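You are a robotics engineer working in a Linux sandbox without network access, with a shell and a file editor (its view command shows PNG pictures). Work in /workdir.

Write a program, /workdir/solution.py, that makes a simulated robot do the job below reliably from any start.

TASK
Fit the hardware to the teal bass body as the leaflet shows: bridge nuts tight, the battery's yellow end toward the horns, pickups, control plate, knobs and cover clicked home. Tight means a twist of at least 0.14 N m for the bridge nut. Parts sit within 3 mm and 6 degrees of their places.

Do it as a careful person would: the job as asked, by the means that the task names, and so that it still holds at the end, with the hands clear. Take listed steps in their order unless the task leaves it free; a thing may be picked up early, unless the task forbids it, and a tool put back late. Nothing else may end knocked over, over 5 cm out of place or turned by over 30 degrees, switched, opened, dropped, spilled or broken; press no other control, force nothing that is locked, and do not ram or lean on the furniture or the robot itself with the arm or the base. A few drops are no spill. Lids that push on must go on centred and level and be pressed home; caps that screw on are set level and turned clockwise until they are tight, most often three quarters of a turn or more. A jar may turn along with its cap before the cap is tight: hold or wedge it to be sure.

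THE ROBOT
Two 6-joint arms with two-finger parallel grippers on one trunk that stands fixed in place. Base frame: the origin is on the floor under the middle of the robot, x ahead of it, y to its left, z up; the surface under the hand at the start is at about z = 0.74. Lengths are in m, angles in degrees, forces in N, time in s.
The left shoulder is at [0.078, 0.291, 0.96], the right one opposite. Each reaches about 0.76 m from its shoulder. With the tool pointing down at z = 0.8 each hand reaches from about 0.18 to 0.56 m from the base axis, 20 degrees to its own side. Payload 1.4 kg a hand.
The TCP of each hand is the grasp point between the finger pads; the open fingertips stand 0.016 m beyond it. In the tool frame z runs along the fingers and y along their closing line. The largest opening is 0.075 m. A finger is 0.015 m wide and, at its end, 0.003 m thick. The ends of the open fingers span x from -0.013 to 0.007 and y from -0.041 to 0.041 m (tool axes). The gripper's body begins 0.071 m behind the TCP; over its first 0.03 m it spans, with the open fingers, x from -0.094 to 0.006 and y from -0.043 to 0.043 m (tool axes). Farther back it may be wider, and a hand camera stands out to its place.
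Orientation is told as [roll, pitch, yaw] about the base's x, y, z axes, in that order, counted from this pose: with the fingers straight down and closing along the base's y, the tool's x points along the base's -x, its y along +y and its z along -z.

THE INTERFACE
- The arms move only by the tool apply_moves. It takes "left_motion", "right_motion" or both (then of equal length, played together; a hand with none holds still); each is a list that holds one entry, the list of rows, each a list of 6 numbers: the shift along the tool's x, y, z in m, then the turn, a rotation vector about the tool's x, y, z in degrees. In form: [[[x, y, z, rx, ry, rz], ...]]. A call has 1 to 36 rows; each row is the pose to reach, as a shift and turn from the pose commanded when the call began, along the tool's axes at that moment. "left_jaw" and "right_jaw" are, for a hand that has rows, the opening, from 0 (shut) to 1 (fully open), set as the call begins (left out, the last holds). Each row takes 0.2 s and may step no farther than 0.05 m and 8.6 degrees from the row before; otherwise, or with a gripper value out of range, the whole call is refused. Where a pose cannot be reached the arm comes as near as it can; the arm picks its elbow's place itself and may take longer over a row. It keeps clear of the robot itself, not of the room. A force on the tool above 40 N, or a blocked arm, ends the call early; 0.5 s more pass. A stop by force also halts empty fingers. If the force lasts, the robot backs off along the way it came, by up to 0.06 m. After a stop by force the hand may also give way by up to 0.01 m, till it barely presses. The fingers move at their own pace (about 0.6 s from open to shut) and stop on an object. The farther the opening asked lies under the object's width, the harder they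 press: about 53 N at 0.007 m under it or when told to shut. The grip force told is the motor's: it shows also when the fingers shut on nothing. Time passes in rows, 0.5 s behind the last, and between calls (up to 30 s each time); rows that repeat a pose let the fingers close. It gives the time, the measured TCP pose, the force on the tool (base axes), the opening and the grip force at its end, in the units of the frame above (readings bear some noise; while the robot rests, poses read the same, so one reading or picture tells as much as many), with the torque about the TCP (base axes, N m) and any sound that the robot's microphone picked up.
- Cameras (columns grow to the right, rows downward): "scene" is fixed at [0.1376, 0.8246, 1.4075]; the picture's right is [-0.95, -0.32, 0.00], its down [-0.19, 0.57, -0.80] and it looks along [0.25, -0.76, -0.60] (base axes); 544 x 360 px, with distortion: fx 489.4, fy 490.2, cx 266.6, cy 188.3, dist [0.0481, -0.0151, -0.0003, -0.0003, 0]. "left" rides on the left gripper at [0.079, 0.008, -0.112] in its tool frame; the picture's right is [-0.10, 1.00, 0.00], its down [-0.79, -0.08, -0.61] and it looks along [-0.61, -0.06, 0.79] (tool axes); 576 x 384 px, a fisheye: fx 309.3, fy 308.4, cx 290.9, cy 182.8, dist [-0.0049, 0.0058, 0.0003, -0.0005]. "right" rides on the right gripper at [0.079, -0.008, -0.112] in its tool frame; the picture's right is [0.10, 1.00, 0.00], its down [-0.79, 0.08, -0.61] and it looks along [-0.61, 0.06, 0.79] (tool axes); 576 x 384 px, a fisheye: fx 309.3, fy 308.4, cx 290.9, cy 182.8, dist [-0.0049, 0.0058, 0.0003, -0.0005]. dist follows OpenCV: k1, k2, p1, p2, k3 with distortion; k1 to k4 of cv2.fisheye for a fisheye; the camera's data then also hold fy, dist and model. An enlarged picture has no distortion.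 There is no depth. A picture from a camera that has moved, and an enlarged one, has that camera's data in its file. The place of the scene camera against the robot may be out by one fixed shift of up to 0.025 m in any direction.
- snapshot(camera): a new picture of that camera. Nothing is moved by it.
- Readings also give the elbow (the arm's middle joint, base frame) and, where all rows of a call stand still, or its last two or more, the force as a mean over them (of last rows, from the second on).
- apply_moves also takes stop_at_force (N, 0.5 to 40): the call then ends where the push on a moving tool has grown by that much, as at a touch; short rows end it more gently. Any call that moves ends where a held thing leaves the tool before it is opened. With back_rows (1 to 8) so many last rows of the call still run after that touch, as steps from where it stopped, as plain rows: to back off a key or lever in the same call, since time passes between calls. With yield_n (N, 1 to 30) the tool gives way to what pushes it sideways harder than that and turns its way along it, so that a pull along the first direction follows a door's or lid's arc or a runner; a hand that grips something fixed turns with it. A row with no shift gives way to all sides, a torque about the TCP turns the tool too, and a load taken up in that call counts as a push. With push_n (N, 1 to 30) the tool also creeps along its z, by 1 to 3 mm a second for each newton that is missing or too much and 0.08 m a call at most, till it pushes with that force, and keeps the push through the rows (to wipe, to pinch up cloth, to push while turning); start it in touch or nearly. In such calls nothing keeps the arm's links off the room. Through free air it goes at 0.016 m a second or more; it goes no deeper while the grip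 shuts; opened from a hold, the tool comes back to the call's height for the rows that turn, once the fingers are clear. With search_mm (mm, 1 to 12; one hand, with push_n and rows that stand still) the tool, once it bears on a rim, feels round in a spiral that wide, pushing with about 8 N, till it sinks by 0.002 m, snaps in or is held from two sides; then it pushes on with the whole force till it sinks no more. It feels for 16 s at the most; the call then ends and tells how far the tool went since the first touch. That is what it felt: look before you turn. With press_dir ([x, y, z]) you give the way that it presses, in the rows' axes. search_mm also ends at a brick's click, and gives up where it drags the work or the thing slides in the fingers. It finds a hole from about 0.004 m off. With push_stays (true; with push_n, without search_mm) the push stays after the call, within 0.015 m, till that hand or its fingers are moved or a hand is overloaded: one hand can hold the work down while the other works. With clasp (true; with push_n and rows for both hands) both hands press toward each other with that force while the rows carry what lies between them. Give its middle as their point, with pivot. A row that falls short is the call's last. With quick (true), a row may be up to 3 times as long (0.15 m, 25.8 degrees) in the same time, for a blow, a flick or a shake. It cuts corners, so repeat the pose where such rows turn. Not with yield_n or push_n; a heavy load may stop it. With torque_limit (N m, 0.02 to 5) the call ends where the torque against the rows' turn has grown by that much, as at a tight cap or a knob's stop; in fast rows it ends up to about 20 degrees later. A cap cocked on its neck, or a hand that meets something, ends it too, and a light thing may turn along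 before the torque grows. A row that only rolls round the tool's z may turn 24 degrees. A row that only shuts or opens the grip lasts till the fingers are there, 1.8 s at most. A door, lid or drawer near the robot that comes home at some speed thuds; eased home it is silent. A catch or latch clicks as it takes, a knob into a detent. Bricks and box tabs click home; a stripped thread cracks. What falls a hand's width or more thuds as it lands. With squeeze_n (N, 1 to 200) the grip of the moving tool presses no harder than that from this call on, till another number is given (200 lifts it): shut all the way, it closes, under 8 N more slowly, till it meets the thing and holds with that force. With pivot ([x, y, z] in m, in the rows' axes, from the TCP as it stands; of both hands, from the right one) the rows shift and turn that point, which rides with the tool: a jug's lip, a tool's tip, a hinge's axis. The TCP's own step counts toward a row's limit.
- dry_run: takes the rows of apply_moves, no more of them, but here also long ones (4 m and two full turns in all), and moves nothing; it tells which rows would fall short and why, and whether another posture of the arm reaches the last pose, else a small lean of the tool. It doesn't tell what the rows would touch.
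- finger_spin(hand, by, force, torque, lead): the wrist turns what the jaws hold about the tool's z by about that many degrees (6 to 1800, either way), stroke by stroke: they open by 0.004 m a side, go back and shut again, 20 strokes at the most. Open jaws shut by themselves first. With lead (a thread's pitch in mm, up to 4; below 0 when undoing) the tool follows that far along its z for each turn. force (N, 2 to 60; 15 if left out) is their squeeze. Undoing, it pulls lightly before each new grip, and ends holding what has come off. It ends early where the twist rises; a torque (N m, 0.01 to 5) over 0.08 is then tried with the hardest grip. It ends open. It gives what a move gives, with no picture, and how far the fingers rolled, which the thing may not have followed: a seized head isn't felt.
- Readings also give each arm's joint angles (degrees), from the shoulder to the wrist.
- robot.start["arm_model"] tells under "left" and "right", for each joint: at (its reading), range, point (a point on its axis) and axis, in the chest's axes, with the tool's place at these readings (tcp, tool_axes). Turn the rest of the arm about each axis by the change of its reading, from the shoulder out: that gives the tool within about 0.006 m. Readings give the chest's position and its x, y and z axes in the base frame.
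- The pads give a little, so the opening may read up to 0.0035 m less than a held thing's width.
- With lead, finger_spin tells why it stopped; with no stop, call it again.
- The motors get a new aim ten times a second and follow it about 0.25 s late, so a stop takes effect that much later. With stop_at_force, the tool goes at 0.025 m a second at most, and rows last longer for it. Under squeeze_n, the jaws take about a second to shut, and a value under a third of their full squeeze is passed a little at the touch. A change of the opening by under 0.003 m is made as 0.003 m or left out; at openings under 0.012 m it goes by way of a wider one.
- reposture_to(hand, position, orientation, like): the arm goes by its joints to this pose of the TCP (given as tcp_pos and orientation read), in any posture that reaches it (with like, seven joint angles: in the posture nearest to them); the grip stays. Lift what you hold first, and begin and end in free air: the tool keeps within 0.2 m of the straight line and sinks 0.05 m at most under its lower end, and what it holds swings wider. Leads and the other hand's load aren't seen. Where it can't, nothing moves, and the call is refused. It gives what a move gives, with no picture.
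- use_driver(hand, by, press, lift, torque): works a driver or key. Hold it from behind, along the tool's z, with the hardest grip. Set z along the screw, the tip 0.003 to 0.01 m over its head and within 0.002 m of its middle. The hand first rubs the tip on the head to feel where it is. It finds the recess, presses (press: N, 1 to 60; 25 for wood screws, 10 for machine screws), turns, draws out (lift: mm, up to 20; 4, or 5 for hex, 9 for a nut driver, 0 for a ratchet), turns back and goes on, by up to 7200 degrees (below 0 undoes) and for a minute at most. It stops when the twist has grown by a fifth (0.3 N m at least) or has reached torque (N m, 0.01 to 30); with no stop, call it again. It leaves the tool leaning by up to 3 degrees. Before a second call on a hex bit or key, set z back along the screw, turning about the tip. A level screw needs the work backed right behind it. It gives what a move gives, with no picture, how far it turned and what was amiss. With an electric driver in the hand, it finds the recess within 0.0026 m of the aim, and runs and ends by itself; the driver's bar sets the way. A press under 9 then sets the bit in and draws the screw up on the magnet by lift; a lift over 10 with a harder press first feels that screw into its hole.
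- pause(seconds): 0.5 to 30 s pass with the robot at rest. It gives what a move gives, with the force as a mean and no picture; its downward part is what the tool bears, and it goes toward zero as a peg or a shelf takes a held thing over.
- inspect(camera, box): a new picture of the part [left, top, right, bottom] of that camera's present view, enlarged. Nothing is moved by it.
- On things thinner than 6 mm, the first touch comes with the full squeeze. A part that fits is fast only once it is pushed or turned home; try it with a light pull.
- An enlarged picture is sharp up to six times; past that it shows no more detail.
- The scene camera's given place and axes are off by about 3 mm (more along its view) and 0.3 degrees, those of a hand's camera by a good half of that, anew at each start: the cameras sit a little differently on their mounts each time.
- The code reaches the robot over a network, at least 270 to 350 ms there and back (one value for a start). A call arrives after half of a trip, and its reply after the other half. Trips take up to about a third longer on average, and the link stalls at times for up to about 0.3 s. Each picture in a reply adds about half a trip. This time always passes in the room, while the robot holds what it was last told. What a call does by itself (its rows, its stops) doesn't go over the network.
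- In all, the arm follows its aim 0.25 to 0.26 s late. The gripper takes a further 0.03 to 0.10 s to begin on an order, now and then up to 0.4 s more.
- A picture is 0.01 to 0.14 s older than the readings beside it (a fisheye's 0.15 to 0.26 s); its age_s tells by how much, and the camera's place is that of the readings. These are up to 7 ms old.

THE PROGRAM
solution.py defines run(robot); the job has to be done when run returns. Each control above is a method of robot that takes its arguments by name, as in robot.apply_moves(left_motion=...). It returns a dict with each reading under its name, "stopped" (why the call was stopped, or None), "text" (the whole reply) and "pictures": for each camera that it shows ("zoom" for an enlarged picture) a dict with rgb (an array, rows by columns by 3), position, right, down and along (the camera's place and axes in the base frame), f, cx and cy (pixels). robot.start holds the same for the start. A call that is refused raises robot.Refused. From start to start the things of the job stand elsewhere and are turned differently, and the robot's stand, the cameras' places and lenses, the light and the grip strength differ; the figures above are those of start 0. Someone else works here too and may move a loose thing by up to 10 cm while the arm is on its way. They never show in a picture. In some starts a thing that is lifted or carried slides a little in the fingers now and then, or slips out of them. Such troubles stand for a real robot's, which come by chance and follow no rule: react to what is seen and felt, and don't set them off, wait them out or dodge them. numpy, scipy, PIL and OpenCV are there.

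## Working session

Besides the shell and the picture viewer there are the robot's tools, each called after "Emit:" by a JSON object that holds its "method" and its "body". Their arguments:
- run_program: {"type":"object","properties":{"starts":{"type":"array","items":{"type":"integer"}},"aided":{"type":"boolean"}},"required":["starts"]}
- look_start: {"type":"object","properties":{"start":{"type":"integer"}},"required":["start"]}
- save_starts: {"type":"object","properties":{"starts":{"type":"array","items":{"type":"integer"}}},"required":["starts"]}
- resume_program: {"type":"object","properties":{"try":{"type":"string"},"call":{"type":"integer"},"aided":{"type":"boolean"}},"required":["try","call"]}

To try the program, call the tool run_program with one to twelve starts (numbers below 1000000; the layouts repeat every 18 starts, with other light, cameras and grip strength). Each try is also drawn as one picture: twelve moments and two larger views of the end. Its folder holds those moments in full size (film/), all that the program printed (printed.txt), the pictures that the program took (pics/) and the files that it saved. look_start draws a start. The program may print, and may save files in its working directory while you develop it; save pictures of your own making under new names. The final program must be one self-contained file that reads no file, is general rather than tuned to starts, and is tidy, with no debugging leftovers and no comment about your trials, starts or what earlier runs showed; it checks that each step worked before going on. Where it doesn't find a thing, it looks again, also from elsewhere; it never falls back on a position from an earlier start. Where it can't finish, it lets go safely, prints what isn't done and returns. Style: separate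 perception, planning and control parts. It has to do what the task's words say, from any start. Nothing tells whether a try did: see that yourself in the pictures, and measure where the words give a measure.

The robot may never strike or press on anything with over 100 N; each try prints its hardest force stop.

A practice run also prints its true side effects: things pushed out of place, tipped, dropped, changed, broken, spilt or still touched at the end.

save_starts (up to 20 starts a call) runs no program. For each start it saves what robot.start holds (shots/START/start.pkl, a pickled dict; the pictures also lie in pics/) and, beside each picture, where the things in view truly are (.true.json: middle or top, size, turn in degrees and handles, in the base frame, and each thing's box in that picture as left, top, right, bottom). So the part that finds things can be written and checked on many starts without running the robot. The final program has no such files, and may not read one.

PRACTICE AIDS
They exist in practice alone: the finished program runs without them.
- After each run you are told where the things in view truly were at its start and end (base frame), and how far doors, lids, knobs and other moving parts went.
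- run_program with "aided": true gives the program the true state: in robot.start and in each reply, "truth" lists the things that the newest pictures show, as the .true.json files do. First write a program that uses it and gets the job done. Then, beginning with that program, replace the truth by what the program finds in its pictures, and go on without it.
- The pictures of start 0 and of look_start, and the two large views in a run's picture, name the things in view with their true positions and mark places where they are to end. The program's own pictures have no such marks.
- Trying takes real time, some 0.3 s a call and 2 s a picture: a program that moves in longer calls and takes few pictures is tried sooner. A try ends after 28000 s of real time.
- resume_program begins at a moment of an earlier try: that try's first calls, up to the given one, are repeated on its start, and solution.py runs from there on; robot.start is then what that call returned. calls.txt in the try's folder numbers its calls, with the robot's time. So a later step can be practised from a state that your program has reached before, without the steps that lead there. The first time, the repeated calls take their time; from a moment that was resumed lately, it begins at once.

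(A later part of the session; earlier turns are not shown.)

```bash
cd /workdir && sed -n '/== battery cover/,$p' runs/047_start78/log.txt | cut -c1-190; sed -n '/== battery cover/,$p' runs/047_start116/log.txt | cut -c1-190
```

```text
== battery cover 0
  study [1132|1605] battery cover (531 -307 758) T0 s0.85 n 2 sup 0.80 col 1.00 sure 9.0
  plan [1132|1607] right  c1.6 r1.4 w32 o42 -8>-7 
  sight (0.7 3.2 0.1) 0.5 deg sup 0.84
  held (0.6 -0.3 0.9 -0.1 0.5 0.1) 0.84 w30.7
   aim off (-0.2 1.5 10.7 0.4 -0.3 0.7) held (0.3 -0.2 0.9 -0.0 -0.5 -0.1) 0.66 seat (0.3 -0.4 -0.1) 0.63 0.71
   aim off (0.2 0.5 5.7 0.1 0.0 -0.1) held (0.1 0.3 0.3 -0.1 0.0 0.1) 0.64 seat (0.2 -0.2 -0.0) 0.64 0.74
   aim off (2.0 0.7 -1.2 -1.1 -0.3 -0.1) held (-0.2 -0.4 -0.9 0.1 0.9 -0.1) 0.70 seat (0.1 -0.9 -0.5) 0.64 0.74
   aim off (0.9 0.4 -0.8 -0.3 -0.1 -0.1) held (-0.0 0.1 -0.1 0.0 0.1 -0.0) 0.70 seat (-1.3 -0.6 -0.3) 0.64 0.75
   aim off (-1.2 0.6 -0.5 0.5 0.2 0.1) held (0.2 0.1 0.8 0.0 -0.8 0.1) 0.74 seat (-0.9 -0.6 -0.5) 0.65 0.78
   aim off (-0.8 0.5 -0.0 0.2 -0.0 -0.1) held (-0.0 0.0 -0.2 -0.1 0.1 0.2) 0.64 seat (-0.3 -1.2 -0.6) 0.64 0.76
   aim off (-0.6 -0.4 0.0 0.3 -0.1 0.3) held (0.1 0.0 0.4 0.1 -0.2 -0.2) 0.71 seat (-0.8 -0.7 -0.6) 0.65 0.77
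   aim off (-0.3 -1.1 0.8 -0.9 0.4 0.1) held (-0.2 0.2 -0.6 0.0 0.5 -0.1) 0.70 seat (-0.5 -0.9 -0.5) 0.64 0.77
   aim off (-0.6 -0.1 -0.3 -0.1 0.0 -0.1) held (-0.1 -0.5 -0.3 0.0 0.0 -0.1) 0.71 seat (-0.4 -0.9 -0.5) 0.64 0.77
   aim off (0.7 2.5 -1.8 3.2 -0.1 -0.4) held (0.9 0.3 1.8 0.2 -2.7 0.5) 0.71 seat (-0.2 -1.0 -0.5) 0.65 0.77
   aim off (-0.2 -1.1 2.3 -1.3 0.4 0.0) held (-0.2 -0.2 -0.5 -0.1 0.5 -0.1) 0.71 seat (-0.8 -0.4 -0.6) 0.63 0.76
   aim off (-2.3 1.1 -0.7 0.2 0.1 0.1) held (0.1 0.4 -0.0 -0.1 -0.1 0.1) 0.67 seat (-0.9 -0.6 -0.6) 0.66 0.76
   aim off (-0.5 1.0 -1.2 -1.9 0.4 0.3) held (-2.5 -0.5 1.5 -0.0 2.1 -0.3) 0.70 seat (0.7 -1.2 -0.8) 0.64 0.77
   aim off (1.1 0.6 -1.0 -0.0 0.0 -0.3) held (0.0 0.7 0.0 0.0 0.1 0.0) 0.69 seat (-0.4 -1.1 -0.7) 0.64 0.77
   aim off (-1.0 -0.7 -0.4 -0.2 0.0 -0.0) held (-0.0 -0.2 0.1 0.0 0.1 -0.0) 0.69 seat (-0.3 -1.2 -0.4) 0.64 0.77
   aim off (2.3 -2.3 0.3 -0.2 0.2 0.4) held (-0.1 -0.1 -0.3 -0.0 -0.0 -0.0) 0.70 seat (-0.2 -1.2 -0.5) 0.65 0.76
   aim off (0.2 2.0 -1.9 2.6 -0.7 -0.5) held (1.1 0.1 2.3 0.5 -2.3 0.4) 0.69 seat (-0.1 -0.3 -1.0) 0.66 0.75
   aim off (-1.1 -0.4 0.4 -2.5 0.4 0.5) held (-2.7 0.0 0.6 -0.3 2.3 -0.4) 0.71 seat (0.2 -1.0 -0.5) 0.65 0.76
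   aim off (1.3 -0.4 -1.1 -0.4 0.4 -0.2) held (0.1 0.4 0.1 -0.1 -0.1 -0.0) 0.71 seat (-1.0 -0.7 -0.5) 0.64 0.76
  TROUBLE [1265|1754] the battery cover does not come down on the rim of its seat
  held (-0.2 -0.2 -0.6 -0.2 -0.3 0.1) 0.84 w30.7
Trying again: the battery cover does not come down on the rim of its seat.
== battery cover 0
  study [1288|1777] battery cover (533 -305 758) T0 s0.85 n 2 sup 0.81 col 1.00 sure 9.0
  plan [1288|1777] right  c3.1 r1.4 w63 o74 -8>-8 
  sight (2.0 -0.3 0.1) 0.5 deg sup 0.85
  held (0.5 0.4 0.1 -0.2 0.0 -0.2) 0.84 w62.4
   aim off (-0.1 -1.7 15.6 -0.3 0.2 0.1) held (0.1 -0.7 0.2 -0.2 -0.4 -0.0) 0.68 seat (0.9 0.7 -0.5) 0.68 0.56
   aim off (0.9 -0.9 3.8 -0.1 -1.1 -0.1) held (0.0 -0.3 0.2 -0.0 -0.7 -0.0) 0.76 seat (0.3 1.5 -0.1) 0.73 0.77
   aim off (-0.0 1.1 -1.6 -0.8 1.5 0.1) held (-0.0 0.2 0.4 0.5 1.2 0.6) 0.67 seat (0.0 0.0 -0.5) 0.79 0.00
   aim off (1.2 -2.3 -1.7 -1.2 -2.4 -0.2) held (1.1 -0.9 1.1 0.5 -2.5 0.1) 0.68 seat (-0.6 1.2 -0.4) 0.76 0.00
   aim off (-0.7 -2.1 1.6 0.5 1.6 0.5) held (0.6 -1.3 -0.8 -0.2 2.2 -0.3) 0.67 seat (-0.7 0.9 -0.3) 0.78 0.00
   aim off (0.2 0.6 -0.2 -0.3 -0.3 -0.2) held (0.2 -0.5 -0.6 -0.1 0.3 0.0) 0.68 seat (-0.6 0.6 -0.3) 0.74 0.80
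   aim off (-1.6 -0.3 1.6 -0.4 -0.1 0.3) held (0.4 0.4 -1.5 0.1 0.0 0.3) 0.68 seat (-0.9 1.0 -0.4) 0.75 0.00
   aim off (-0.1 -1.0 -0.1 -0.7 -2.8 0.0) held (0.6 0.5 -0.2 0.2 -2.6 0.1) 0.69 seat (-0.9 0.6 -0.4) 0.75 0.00
   aim off (-0.4 1.4 0.8 -0.5 -0.1 0.1) held (0.2 0.4 0.1 0.2 0.3 0.1) 0.69 seat (-0.8 0.9 -0.5) 0.75 0.00
   aim off (-0.9 -1.3 0.9 -0.4 0.0 0.2) held (-0.1 0.4 -1.3 -0.0 0.5 -0.0) 0.68 seat (-1.2 1.1 -0.2) 0.77 0.00
   aim off (5.5 2.1 -3.2 -0.5 -7.5 -0.2) held (-1.3 -0.5 3.8 -0.1 -7.1 -0.3) 0.76 seat (-0.0 0.2 -0.5) 0.70 0.60
   aim off (-0.3 1.7 0.4 -0.0 -0.2 0.4) held (-0.1 0.7 0.1 -0.1 0.1 0.0) 0.70 seat (-1.0 1.2 -0.2) 0.78 0.00
   aim off (-0.6 -1.4 0.4 0.5 2.2 0.1) held (-0.4 0.5 -0.5 -0.3 2.7 -0.5) 0.69 seat (-1.0 0.7 -0.2) 0.80 0.00
   aim off (1.0 3.1 -1.1 0.2 1.3 0.0) held (0.0 -0.0 0.2 -0.4 1.7 -0.3) 0.68 seat (-0.4 0.8 -0.2) 0.75 0.00
   aim off (0.6 0.6 -1.1 0.3 -3.6 0.0) held (0.5 0.4 0.8 -0.3 -3.0 -0.2) 0.72 seat (-0.4 0.6 -0.3) 0.78 0.00
   aim off (2.6 -0.8 1.2 -0.2 -2.8 -0.9) held (-0.1 0.1 -1.0 -0.1 -2.3 0.3) 0.77 seat (-1.0 0.6 -0.5) 0.76 0.77
   aim off (-1.9 -3.0 -0.2 0.2 0.0 0.5) held (-0.7 -1.5 1.0 0.2 0.3 0.1) 0.59 seat (-1.5 0.9 0.1) 0.80 0.00
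   aim off (-0.5 0.1 0.2 -0.0 2.5 0.0) held (-0.4 1.0 -0.4 -0.2 2.7 -0.2) 0.67 seat (-0.8 1.1 -0.1) 0.80 0.00
   aim off (1.3 0.8 -1.9 -0.5 0.6 0.0) held (0.1 0.5 1.0 0.0 1.2 0.1) 0.69 seat (-1.1 1.0 -0.3) 0.78 0.00
   aim off (-3.5 -0.1 0.3 -0.2 -0.6 -0.5) held (0.1 0.3 -0.3 0.1 -0.2 0.1) 0.52 seat (-1.2 1.1 -0.1) 0.78 0.00
   aim off (0.0 -1.8 -0.0 -0.2 0.1 0.2) held (0.1 -0.2 0.2 0.1 0.3 0.1) 0.70 seat (-0.7 1.0 -0.0) 0.77 0.00
   aim off (0.2 2.0 0.2 -0.2 2.2 0.1) held (-0.1 0.1 -0.4 0.0 2.4 -0.1) 0.66 seat (-0.8 0.9 -0.2) 0.76 0.00
  TROUBLE [1440|1943] the battery cover does not enter its seat
  held (-2.7 0.6 0.9 -0.2 2.8 0.0) 0.84 w62.2
Trying again: the battery cover does not enter its seat.
== battery cover 0
  study [1461|1962] battery cover (537 -304 758) T0 s0.85 n 2 sup 0.83 col 1.00 sure 9.0
  plan [1461|1965] right  c5.9 r1.3 w32 o42 -15>-15 
  sight (0.1 2.7 0.1) 0.6 deg sup 0.84
  held (0.5 -0.2 0.5 -0.1 0.0 0.1) 0.84 w30.9
   aim off (1.6 -3.2 9.5 -0.7 0.1 0.1) held (0.6 -0.2 2.2 0.2 0.2 -0.3) 0.70 seat (-1.6 0.1 -0.4) 0.61 0.77
   aim off (0.7 -0.0 5.5 0.2 -0.1 -0.3) held (-0.0 -0.3 -0.3 0.1 -0.3 -0.0) 0.71 seat (0.0 0.1 -0.2) 0.64 0.77
   aim off (-0.7 1.1 -1.7 -0.1 0.1 -0.1) held (0.0 0.2 -0.0 -0.1 0.1 0.1) 0.62 seat (0.2 -0.3 -0.4) 0.62 0.74
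   aim off (-0.3 -0.3 -4.9 0.2 -0.2 0.3) held (0.3 0.2 0.8 0.2 -0.6 0.1) 0.69 seat (1.0 -1.1 -0.4) 0.60 0.72
   bear 10 (0.6 -0.7 0.4) 0.1 deg F (0 1 10)
   ! [1494|2000]  ['heard: snap']
   bear 18 (0.3 -1.2 -1.0) 0.4 deg F (1 -0 17)
  measure [1500|2006] -0.4 col 0.89 [([0.237, -0.015, 0.798], 0)]
CHECKPOINT battery cover call 1501 t 3181.1
== saddle 0
  measure [1503|2008] -0.1 col 0.88 [([0.357, -0.078, 0.806], 0)]
== saddle 1
  measure [1505|2010] 1.3 col 1.00 [([0.339, -0.078, 0.806], 0)]
== saddle 2
  measure [1507|2013] 0.0 col 1.00 [([0.32, -0.077, 0.806], 0)]
== saddle 3
  measure [1509|2015] -0.2 col 0.92 [([0.3, -0.076, 0.806], 0)]
All hardware is fitted.
== battery cover 0
  study [1150|1667] battery cover (540 -520 756) T17 s0.79 n 3 sup 0.68 col 1.00 sure 9.0
  plan [1150|1670] right  c9.3 r2.6 w32 o42 -36>-44 rest (361 -395 752)
  sight (0.9 0.4 1.0) 2.8 deg sup 0.48
  held (-3.1 -0.0 -1.5 0.0 1.6 -0.1) 0.87 w30.8
  held (-1.9 -0.1 -0.4 0.2 -3.8 0.1) 0.70 w30.8
  plan [1168|1689] right  c1.9 r1.2 w32 o42 -15>-15 
  sight (-3.5 -1.6 -0.0) 0.2 deg sup 0.80
  held (0.1 -0.3 -0.5 -0.1 0.1 0.1) 0.83 w30.8
   aim off (-3.5 0.1 9.5 0.2 0.1 -0.1) held (0.1 -0.4 0.3 0.0 -0.3 0.1) 0.64 seat (0.7 1.0 -0.1) 0.65 0.69
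   aim off (-0.1 -0.1 5.8 -0.1 -0.2 0.0) held (0.1 -0.3 0.3 0.3 0.0 -0.1) 0.70 seat (1.0 0.7 -0.0) 0.65 0.72
   aim off (0.7 -0.3 -1.6 0.3 -0.1 0.5) held (-0.1 0.3 -0.5 0.0 -0.2 -0.0) 0.62 seat (0.1 0.9 -0.7) 0.62 0.70
   aim off (-1.0 -0.1 -1.0 1.7 -0.0 -0.3) held (0.8 -0.1 1.6 0.2 -1.8 0.4) 0.68 seat (-0.2 1.2 -1.0) 0.63 0.71
   aim off (-0.6 1.7 0.5 -2.8 0.0 0.2) held (-2.7 0.1 0.7 -0.1 2.7 -0.3) 0.63 seat (-0.0 2.0 -0.9) 0.65 0.72
   aim off (-0.8 2.2 -2.7 2.8 -0.5 0.1) held (1.2 0.0 1.6 0.2 -2.5 0.4) 0.68 seat (0.5 0.1 -0.5) 0.62 0.72
   aim off (-0.3 -1.4 0.1 0.9 -0.0 0.3) held (0.5 -0.1 1.5 -0.2 -0.8 -0.2) 0.65 seat (0.1 0.9 -1.0) 0.64 0.71
   aim off (-1.3 -2.7 1.3 -1.5 0.1 0.0) held (-0.3 0.4 -0.4 0.2 1.2 -0.1) 0.62 seat (-0.1 0.9 -1.0) 0.64 0.71
   aim off (1.3 2.1 0.4 -1.5 -0.1 -0.1) held (-0.7 -0.1 -1.8 -0.2 1.8 -0.0) 0.64 seat (0.1 1.3 -0.7) 0.64 0.74
   aim off (0.7 0.4 -1.8 1.2 -0.1 0.1) held (0.5 0.2 1.0 0.0 -1.1 0.1) 0.64 seat (-0.0 0.9 -0.6) 0.63 0.71
   aim off (1.0 0.6 1.2 -1.0 0.1 -0.1) held (-0.4 -0.3 -0.5 -0.1 1.0 -0.1) 0.64 seat (0.5 0.9 -0.8) 0.65 0.74
   aim off (-1.8 0.7 -1.4 2.4 -0.0 -0.1) held (1.0 0.3 1.5 0.3 -2.5 0.3) 0.70 seat (0.3 0.5 -0.7) 0.64 0.72
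   aim off (1.4 -1.2 0.4 0.0 -0.1 -0.3) held (0.1 -0.0 0.4 0.2 0.2 0.2) 0.66 seat (0.0 0.9 -0.9) 0.64 0.73
   aim off (1.1 0.1 -0.6 0.5 -0.0 -0.3) held (0.2 0.0 0.4 0.3 -0.5 0.0) 0.59 seat (-0.6 2.2 -0.7) 0.64 0.72
   aim off (-1.4 0.2 2.9 -2.7 -0.1 0.6) held (-1.2 -0.1 -2.2 -0.6 2.9 -0.4) 0.74 seat (-0.0 1.8 -1.0) 0.66 0.72
   aim off (1.9 1.4 -2.0 2.6 -0.1 0.2) held (1.1 -0.2 1.7 0.0 -2.5 0.4) 0.69 seat (0.2 1.0 -0.7) 0.64 0.72
   aim off (-1.9 2.2 -0.1 -1.4 0.0 0.2) held (-2.3 -0.0 1.6 -0.2 1.4 -0.3) 0.62 seat (-0.0 2.0 -1.1) 0.66 0.73
   aim off (0.2 -0.3 -1.2 0.2 -0.4 0.8) held (0.0 0.2 -0.0 0.1 -0.0 -0.1) 0.63 seat (0.4 0.7 -0.5) 0.64 0.71
   aim off (2.6 -0.1 -1.0 1.3 -0.1 -0.6) held (0.6 0.4 1.0 0.3 -1.6 0.3) 0.69 seat (-0.0 1.5 -0.6) 0.63 0.73
  TROUBLE [1299|1834] the battery cover does not come down on the rim of its seat
  held (-0.9 0.1 -2.0 -0.5 1.9 -0.3) 0.83 w30.4
Trying again: the battery cover does not come down on the rim of its seat.
== battery cover 0
  study [1321|1852] battery cover (358 -396 758) T0 s0.79 n 2 sup 0.74 col 1.00 sure 9.0
  plan [1321|1853] right  c2.0 r1.2 w32 o42 22>22 
  sight (1.1 -1.7 0.1) 0.4 deg sup 0.86
  held (0.5 -0.6 0.2 0.1 -0.3 -0.4) 0.90 w30.8
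   aim off (-1.3 0.7 14.0 -0.0 -0.2 0.1) held (0.1 0.2 0.3 -0.0 0.1 0.1) 0.86 seat (1.2 0.7 0.3) 0.53 0.77
   aim off (-0.5 0.7 5.8 -0.1 -0.1 -0.2) held (0.4 0.0 -1.2 -0.1 -0.2 0.1) 0.84 seat (2.0 -0.5 0.4) 0.52 0.76
   aim off (0.4 -1.4 -2.0 0.5 0.4 0.1) held (-0.1 0.2 0.6 0.1 0.3 0.0) 0.83 seat (1.5 -1.0 -1.0) 0.51 0.77
   aim off (3.0 0.4 0.6 -0.8 -0.2 -0.1) held (-0.1 -0.2 0.0 0.0 -0.1 0.1) 0.82 seat (0.9 -0.5 -1.0) 0.52 0.76
   aim off (1.2 -0.8 0.2 -0.2 -0.6 -0.1) held (0.0 0.2 -0.2 0.0 0.0 0.0) 0.81 seat (0.9 0.4 -0.5) 0.52 0.76
   aim off (-0.3 -0.5 -8.2 -0.4 0.0 -0.6) held (-0.3 0.2 1.2 0.1 0.0 0.0) 0.78 seat (0.4 0.8 -0.9) 0.52 0.76
   bear 10 (-0.8 -0.1 -1.9) 0.5 deg F (2 1 11)
   ! [1367|1899]  ['heard: snap']
   bear 18 (-2.2 -0.9 -4.5) 1.0 deg F (0 -0 18)
  measure [1374|1907] -0.1 col 0.81 [([0.491, -0.049, 0.798], 0)]
CHECKPOINT battery cover call 1375 t 2877.7
== saddle 0
  measure [1377|1909] -2.4 col 0.69 [([0.366, 0.011, 0.806], 0)]
== saddle 1
  measure [1379|1912] -0.8 col 0.96 [([0.385, 0.011, 0.806], 0)]
== saddle 2
  measure [1381|1914] -2.5 col 0.96 [([0.404, 0.012, 0.806], 0)]
== saddle 3
  measure [1383|1917] -1.4 col 0.92 [([0.424, 0.012, 0.806], 0)]
All hardware is fitted.
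```

```bash
cd /workdir; wc -l src/*.py; ls runs | tail -30
```

```text
    31 src/00_head.py
    97 src/10_geometry.py
    92 src/20_arm.py
   189 src/30_shapes.py
    79 src/40_models.py
   168 src/44_parts.py
   249 src/50_views.py
   237 src/54_body.py
   266 src/56_recognise.py
   195 src/57_spot.py
   256 src/60_terrain.py
   405 src/64_grasps.py
   219 src/70_control.py
   317 src/76_bench.py
   487 src/80_handling.py
    81 src/90_job.py
  3368 total
041_start50
041_start51
041_start61
041_start62
042_start7
043_start7
044_start52
044_start53
044_start54
044_start68
044_start69
044_start79
045_start55
045_start58
045_start59
045_start64
045_start86
045_start97
046_start56
046_start57
046_start60
046_start63
046_start73
046_start76
047_start115
047_start116
047_start122
047_start78
047_start81
047_start94
```

```bash
cd /workdir; cat src/00_head.py src/10_geometry.py src/40_models.py src/44_parts.py
```

```text
"""Fit the hardware to the teal bass body, in the order of the leaflet.

The file has these parts: geometry, models (arm, hand, body, hardware), perception, planning,
control and the job itself. Lengths are in m and angles in degrees unless a name says otherwise;
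the drawings of the models are in mm.
"""
from contextlib import suppress
from copy import copy
from dataclasses import dataclass, field, replace
from functools import cache, cached_property
from itertools import product

import cv2
import numpy as np
from scipy.interpolate import CubicSpline
from scipy.optimize import least_squares
from scipy.spatial import ConvexHull, cKDTree
from scipy.spatial.transform import Rotation

MM = 0.001
HANDS = ("left", "right")


class Trouble(Exception):
    """A step did not work out; the message says what was seen or felt."""


class Missing(Trouble):
    """A part was sought all over and not found."""


# ======================================================================================
# Geometry
# ======================================================================================

X, Y, Z = np.eye(3)


def unit(v):
    v = np.asarray(v, float)
    return v / np.maximum(np.linalg.norm(v, axis=-1, keepdims=True), 1e-12)


def shift(x, y=None, z=None):
    """A translation, or a stack of them, as 4 x 4 matrices."""
    p = np.asarray(x, float) if y is None else np.stack(np.broadcast_arrays(x, y, z), -1)
    out = np.tile(np.eye(4), p.shape[:-1] + (1, 1))
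    out[..., :3, 3] = p
    return out


def turn(axis, degrees=1.0):
    """A rotation by the vector axis * degrees, or a stack of them, as 4 x 4 matrices."""
    v = np.asarray(axis, float) * np.radians(np.asarray(degrees, float))[..., None]
    out = np.tile(np.eye(4), v.shape[:-1] + (1, 1))
    if v.size:
        matrices = Rotation.from_rotvec(v.reshape(-1, 3)).as_matrix()
        out[..., :3, :3] = matrices.reshape(v.shape[:-1] + (3, 3))
    return out


def frame(x, y, z, origin=(0, 0, 0)):
    out = shift(origin)
    out[:3, :3] = np.array([x, y, z], float).T
    return out


def inverse(pose):
    out = np.zeros_like(pose)
    out[..., :3, :3] = np.swapaxes(pose[..., :3, :3], -1, -2)
    out[..., :3, 3] = -(out[..., :3, :3] @ pose[..., :3, 3:])[..., 0]
    out[..., 3, 3] = 1
    return out


def apply(pose, points):
    """Carry points by one pose, or a list of points by each of a stack of poses."""
    points = np.asarray(points, float)
    if pose.ndim == 2:
        return points @ pose[:3, :3].T + pose[:3, 3]
    return points @ np.swapaxes(pose[..., :3, :3], -1, -2) + pose[..., None, :3, 3]


def spin(pose):
    """The rotation of a pose alone."""
    out = pose.copy()
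    out[..., :3, 3] = 0
    return out


def twist(pose):
    """A pose as six numbers: its shift and its rotation vector in degrees."""
    return np.r_[pose[:3, 3], Rotation.from_matrix(pose[:3, :3]).as_rotvec(degrees=True)]


def untwist(numbers):
    return shift(numbers[:3]) @ turn(numbers[3:])


def angle(a, b):
    return np.degrees(np.arccos(np.clip((unit(a) * unit(b)).sum(-1), -1, 1)))


def swing(a, b):
    """The shortest rotation that takes direction a to direction b."""
    axis = np.cross(a, b)
    if np.linalg.norm(axis) < 1e-9:
        axis = np.cross(a, X if abs(unit(a)[0]) < 0.9 else Y)
    return turn(unit(axis), angle(a, b))


def heading(v):
    return np.degrees(np.arctan2(v[..., 1], v[..., 0]))


def level(pose, height):
    """The level pose at that height which is nearest to this one."""
    return shift(*pose[:2, 3], height) @ turn(Z, heading(pose[:3, 0]))


def gap(a, b):
    """Distance and angle between two poses."""
    return (np.linalg.norm(a[:3, 3] - b[:3, 3]), np.linalg.norm(twist(inverse(a) @ b)[3:]))


DOWN = np.diag([-1.0, 1.0, -1.0, 1.0])


# ======================================================================================
# Models: the hand, the bass body and its hardware
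# ======================================================================================

TIP = 0.016
OPEN = 0.075

# Sections of a finger (mm): tool z, far and near edge along x, inner and outer face along y.
FINGER_SECTIONS = [(15, -6.9, 7.2, 0.1, 2.35), (-10.6, -25.2, 7.2, 0.1, 6.8),
                   (-27, -41.2, 7.2, 1.5, 13.5), (-43, -70.4, 2.3, 3.1, 23.9),
                   (-62, -95, 7, 3.1, 26)]


def finger_shape(side, sections):
    return Shape([Solid([(x, side * y, z) for z, far, near, inner, outer in pair
                         for x in (far, near) for y in (inner, outer)], "black")
                  for pair in zip(sections, sections[1:])], step=1.5, creases=0)


FINGERS = {side: finger_shape(side, FINGER_SECTIONS) for side in (1, -1)}
FINGER_ENDS = {side: finger_shape(side, FINGER_SECTIONS[:3]) for side in (1, -1)}
RAILS = Shape([Solid(brick(104, 90, -100, -61, x=-44), "black")], step=50)


def hand_solids(opening):
    """What a hand's own camera sees of it, in the tool's frame."""
    return [(FINGERS[s], shift(0, s * opening / 2, 0)) for s in (1, -1)] + [(RAILS, np.eye(4))]


def spline(points, parts=4):
    points, count = np.array(points, float), len(points)
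    run = np.r_[0, np.cumsum(np.linalg.norm(np.diff(points, axis=0), axis=1) ** 0.5)]
    at = np.interp(np.linspace(0, count - 1, parts * (count - 1) + 1), np.arange(count), run)
    return CubicSpline(run, points)(at)


# The body's frame has its origin in the top face and x toward the horns.
BODY_HEIGHT, BODY_FILLET = 0.040, 4.7
BODY_OUTLINE = spline([
    (152.4, 27.7), (146.1, 34.6), (136.7, 42.6), (136.3, 59.2), (149.7, 71.5), (170.5, 80.3),
    (190.5, 87.9), (194.1, 95), (184.1, 103.6), (159.9, 107.3), (125.2, 105.9), (90.5, 99),
    (55.1, 93.9), (19.9, 99.4), (-15.3, 111.2), (-50.3, 123.6), (-89.9, 127), (-124.6, 120.1),
    (-157.6, 97.5), (-181.6, 63.4), (-194, 19.5), (-197.4, -25), (-192.8, -64.2),
    (-175.4, -96.6), (-147.6, -120.7), (-99.8, -132.8), (-60.6, -129.8), (-20.7, -117.9),
    (19.2, -102.9), (54.9, -96.2), (90.3, -101), (119.9, -103.3), (146.9, -99.1),
    (157.3, -90.4), (150.2, -79.8), (135.6, -68.5), (123.7, -54.6), (128.3, -39.4),
    (141.5, -31.9), (152.4, -30.7)])
NECK_POCKET = np.array([(150, 27.9), (87.5, 27.9), (84.5, 24.9), (84.5, -24.9), (87.5, -27.9),
                        (150, -27.9)])
CAVITIES = [rounded(37.2, 91.2, 3.4, -55.5), rounded(21.2, 91.2, 3.4, 24.5),
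            rounded(109.2, 23.2, 4.3, -85.5, -100)]
STUDS, STUD_HEIGHT = [(-135.5, -54), (-135.5, 54)], 20.5
BOX, BOX_HEIGHT = (-75.5, 95), 8

BODY = Shape(
    [Solid(layers(circle(4.8, *stud, 12), 0, STUD_HEIGHT), "chrome") for stud in STUDS]
    + [Solid(brick(56.1, 24.7, 0, BOX_HEIGHT, 0, *BOX), "black")],
    [Mark(layers(cavity, 0), "black") for cavity in CAVITIES]
    + [Mark(layers(BODY_OUTLINE, -BODY_FILLET), "teal", 0.5, closed=False, fillet=BODY_FILLET),
       Mark(layers(NECK_POCKET, 0), weight=0.5, closed=False),
       Mark(layers(rounded(50.5, 19.1, 0, *BOX), BOX_HEIGHT), "black")], step=2.5)
BODY_BLOCK = Shape([Solid(layers(BODY_OUTLINE[::4] * 1.03, -40, 0))], step=50)


# The mat's frame has its origin in the top face, 159 mm behind the front edge, and x toward
# the leaflet. The platform is the robot's own, in the base frame.
TABLE_TOP, MAT_TOP = 0.74, 0.752
BODY_TOP = MAT_TOP + BODY_HEIGHT
MAT = Shape([Solid(brick(525, 779, -12, 0, x=103.5))], step=6, creases=1)
LEAFLET = Shape([Solid([(x, y, z) for x, z in ((171.4, 0), (325.5, 272.5), (360, 0))
                        for y in (-211, 211)])], step=6, creases=1)
MAT_LINES = Shape(LEAFLET.solids, [Mark(layers(rounded(517, 771, 0, 103.5), 0), "grey")], 6, 1)
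SURROUNDINGS = Shape([Solid(brick(700, 500, -12, 70, x=100, y=side * 820)) for side in (1, -1)]
                     + [Solid(brick(500, 2000, -12, 270, x=630))], step=200)
PLATFORM_FRONT = 0.1605
COLUMNS = [Solid(layers(circle(100, 60, y, 12), 860, 1000)) for y in (-300, 300)]
PLATFORM = Shape([Solid(brick(2 * PLATFORM_FRONT / MM, 920, 799, 860))] + COLUMNS, step=200)
PLATFORM_CORE = Shape([Solid(brick(288, 920, 799, 860))] + COLUMNS, step=200)

@dataclass(eq=False)
class Kind:
    """One sort of hardware. Its frame stands at the middle of its underside when it is fitted.

    seats: its places in the body's frame (x, y, z in mm).
    entry: how far above its seat it begins to enter (mm).
    let_go: how far above its seat it is far enough in to be let go (mm).
    grips: the ways to hold it, each a closing line, a width and points between the pads (mm).
    faces: its directions that can point up when it lies at rest.
    twins: the turns that leave it looking the same.
    aliases: the turns about its middle that only the marks on its top tell apart.
    clicks: whether it has to be pressed until it clicks.
    host: the part on which it sits, if that is not the body.
    """
    name: str
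    shape: Shape
    seats: list
    entry: float
    let_go: float
    grips: list
    faces: list
    twins: np.ndarray
    round: bool = False
    aliases: np.ndarray = field(default_factory=lambda: turns(1))
    clicks: bool = False
    host: "Kind" = None

    @cached_property
    def size(self):
        return np.linalg.norm(np.ptp(self.shape.hull, axis=0))

    @cached_property
    def middle(self):
        return (self.shape.hull.min(0) + self.shape.hull.max(0)) / 2

    def turn_between(self, poses, pose):
        """By how many degrees poses differ from another one, as far as that can be told."""
        if self.round:
            return angle(poses[..., :3, 2], pose[:3, 2])
        trace = np.einsum("...ij,tij->...t", poses[..., :3, :3], (pose @ self.twins)[:, :3, :3])
        return np.degrees(np.arccos(np.clip((trace.max(-1) - 1) / 2, -1, 1)))

    def seat(self, number, height=0.0):
        return shift(np.array(self.seats[number], float) * MM + height * Z)


def turns(count):
    return turn(Z, np.arange(count) * 360 / count)


def spots(diameter, xs, ys, height, material, weight):
    return [Mark(layers(circle(diameter, x, y, 12), height), material, weight)
            for x in xs for y in ys]


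def underside(diameter, material):
    return Mark(layers(circle(diameter, sides=12)[::-1], 0), material, normal=(0, 0, -1))


def pickup(name, length, material, poles, x):
    core = layers(rounded(length - 2.6, 87.5, 2.3), 1.3, 30.8)
    shape = Shape([Solid(core, material, 1.3)],
                  spots(6, poles, STRINGS, 32.4, "spot" if material == "black" else "any", 0.7),
                  creases=0.3 if material == "black" else 0.2)
    grips = [(X, length, [(0, y, z) for y, z in ((0, 16), (0, 25), (22, 16), (22, 24))]),
             (Z, 32, [(0, y, 16) for y in (0, 22)])]
    return Kind(name, shape, [(x, 0, -20)], 20, 6, grips, [Z, -Z, X, Y], turns(2),
                aliases=turn(Y, [0, 180]), clicks=True)


STRINGS = (-28.5, -9.5, 9.5, 28.5)
SHAFTS = (-40, 0, 40)

WIDE_PICKUP = pickup("wide pickup", 36, "black", (-8, 8), -55.5)
SLIM_PICKUP = pickup("slim pickup", 20, "cream", (0,), 24.5)
BRIDGE = Kind(
    "bridge",
    Shape([Solid(layers(rounded(26, 130, 3.2), 0, 11), "chrome"),
           Solid(layers(rounded(35, 80, 3.2, -17.5), 0, 11), "chrome")],
          spots(7, (0,), (-54, 54), 11, "black", 2) + spots(5.8, (-26,), STRINGS, 11, "black", 2)
          + [Mark(layers(rounded(17, 15.5, 0, 0, y), 11), weight=0.5) for y in STRINGS]),
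    [(-135.5, 0, 0)], STUD_HEIGHT, 3, [(X, 48, [(-11, 0, 6.5), (-11, 0, 8)])], [Z], turns(1))
NUT = Kind(
    "bridge nut",
    Shape([Solid(layers(circle(23.7), 4.2, 13.8), "black"),
           Solid(layers(circle(13.8), 0, 4.2), "black")],
          spots(6.6, (0,), (0,), 14, "any", 1.5) + [underside(d, "any") for d in (8.3, 13.4)],
          step=1, creases=1),
    [(x, y, 11) for x, y in STUDS], STUD_HEIGHT - 11, 0,
    [(Y, 23.7, [(0, 0, 9), (0, 0, 6)]), (Z, 13.8, [(0, 0, 6.9)])], [Z, -Z, X], turns(24),
    round=True, host=BRIDGE)
SADDLE = Kind(
    "saddle",
    Shape([Solid(brick(15.8, 14.35, 0, 20, 0.8), "brass", 0.8)],
          [Mark(layers(rounded(14.2, 2.3), 20))], step=1, creases=0.15),
    [(-135.5, y, 4) for y in STRINGS], 7, 3,
    [(X, 15.8, [(0, 0, 10), (0, 0, 14)]), (Y, 14.35, [(0, 0, 10)]), (Z, 20, [(0, 0, 10)])],
    [Z, -Z, X, Y], turns(2), aliases=turn(Y, [0, 0, 180, 180]) @ turn(Z, [0, 90, 0, 90]),
    host=BRIDGE)
SADDLE_CORE = Shape([Solid(brick(6, 14.35, 0, 20))], step=20)
PLATE = Kind(
    "control plate",
    Shape([Solid(layers(rounded(122, 29.8, 7.7), 19.6, 22.2), "chrome"),
           Solid(layers(rounded(108, 22, 4.5), 0, 19.6), "steel")]
          + [Solid(layers(circle(10.5, x, 0, 12), 22.2, 24.3), "chrome") for x in SHAFTS]
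          + [Solid(layers(circle(5.8, x, 0, 12), 24.3, 36.1), "brass") for x in SHAFTS]),
    [(-85.5, -100, -19.6)], 19.6, 8,
    [(Y, 29.8, [(0, 0, 21)]), (X, 45.8, [(20, 0, 30)]), (Z, 22.2, [(20, 0, 11.1)])],
    [Z, unit([0, 19.6, 3.9])], turns(2), clicks=True)
KNOB = Kind(
    "knob",
    Shape([Solid(layers(circle(19.1), 0, 12.3), "black"),
           Solid(np.vstack([layers(circle(19.05), 12.3, 15.4), layers(circle(15.8), 17.1),
                            layers(circle(11), 18.5), layers(circle(4), 19)]), "chrome")],
          [underside(7.4, "any")], step=1),
    [(-85.5 + x, -100, 5) for x in SHAFTS], 11.5, 6,
    [(Y, 19, [(0, 0, 8)]), (Z, 19, [(0, 0, 9.5)])], [Z, -Z, X], turns(24), round=True,
    clicks=True, host=PLATE)
BATTERY = Kind(
    "battery",
    Shape([Solid(brick(33.5, 17, 0, 26, 0.7, -7.25), "blue", 0.7),
           Solid(brick(11.8, 17, 0, 26, 0.7, 15.4), "yellow", 0.7)]
          + [Solid([(x, y, z + dz) for y, dz in circle(7, sides=12) for x in (21.3, 24)], "chrome")
             for z in (6.75, 19.25)], step=1.5),
    [(*BOX, -20)], 28, 18,
    [(Y, 17, [(-1, 0, z) for z in (5, 13, 21)]), (X, 48, [(0, 0, 19.25), (0, 0, 6.75)]),
     (Z, 26, [(-1, 0, 13)])],
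    [Z, Y, X], np.array([np.eye(4), shift(0, 0, 0.026) @ turn(X, 180)]))
COVER = Kind(
    "battery cover",
    Shape([Solid(brick(63, 31.5, 0, 8), "black"),
           Solid(brick(63.2, 31.7, 8, 12.1, 1.1), "black", 1.1)],
          [Mark(layers(rounded(57.3, 25.9)[::-1], 0), normal=(0, 0, -1))], step=1.5),
    [(*BOX, 0)], 8, 4,
    [(line, width, [(0, 0, z) for z in (3, 6, 9)]) for line, width in ((Y, 31.5), (X, 63))],
    [Z, -Z, Y], turns(2), clicks=True)

LEAFLET_ORDER = (WIDE_PICKUP, SLIM_PICKUP, BRIDGE, NUT, SADDLE, PLATE, KNOB, BATTERY, COVER)


@dataclass(eq=False)
class Part:
    """One piece of hardware, its pose in the base frame and how well pictures bore that out.

    Once it is put in, it has a seat's number; it is fast when it has clicked or is tight, and
    home when it has also been seen at its right height.
    """
    kind: Kind
    pose: np.ndarray
    support: float = 1.0
    studied: bool = False
    number: int = None
    fast: bool = False
    home: bool = False

    @property
    def centre(self):
        return apply(self.pose, self.kind.middle)

    @property
    def hull(self):
        return apply(self.pose, self.kind.shape.hull)

    def covers(self, points, margin):
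        """Whether any of these points lies in the part or within so far of it."""
        return (self.kind.shape.depth(apply(inverse(self.pose), points)) > -margin).any()
```

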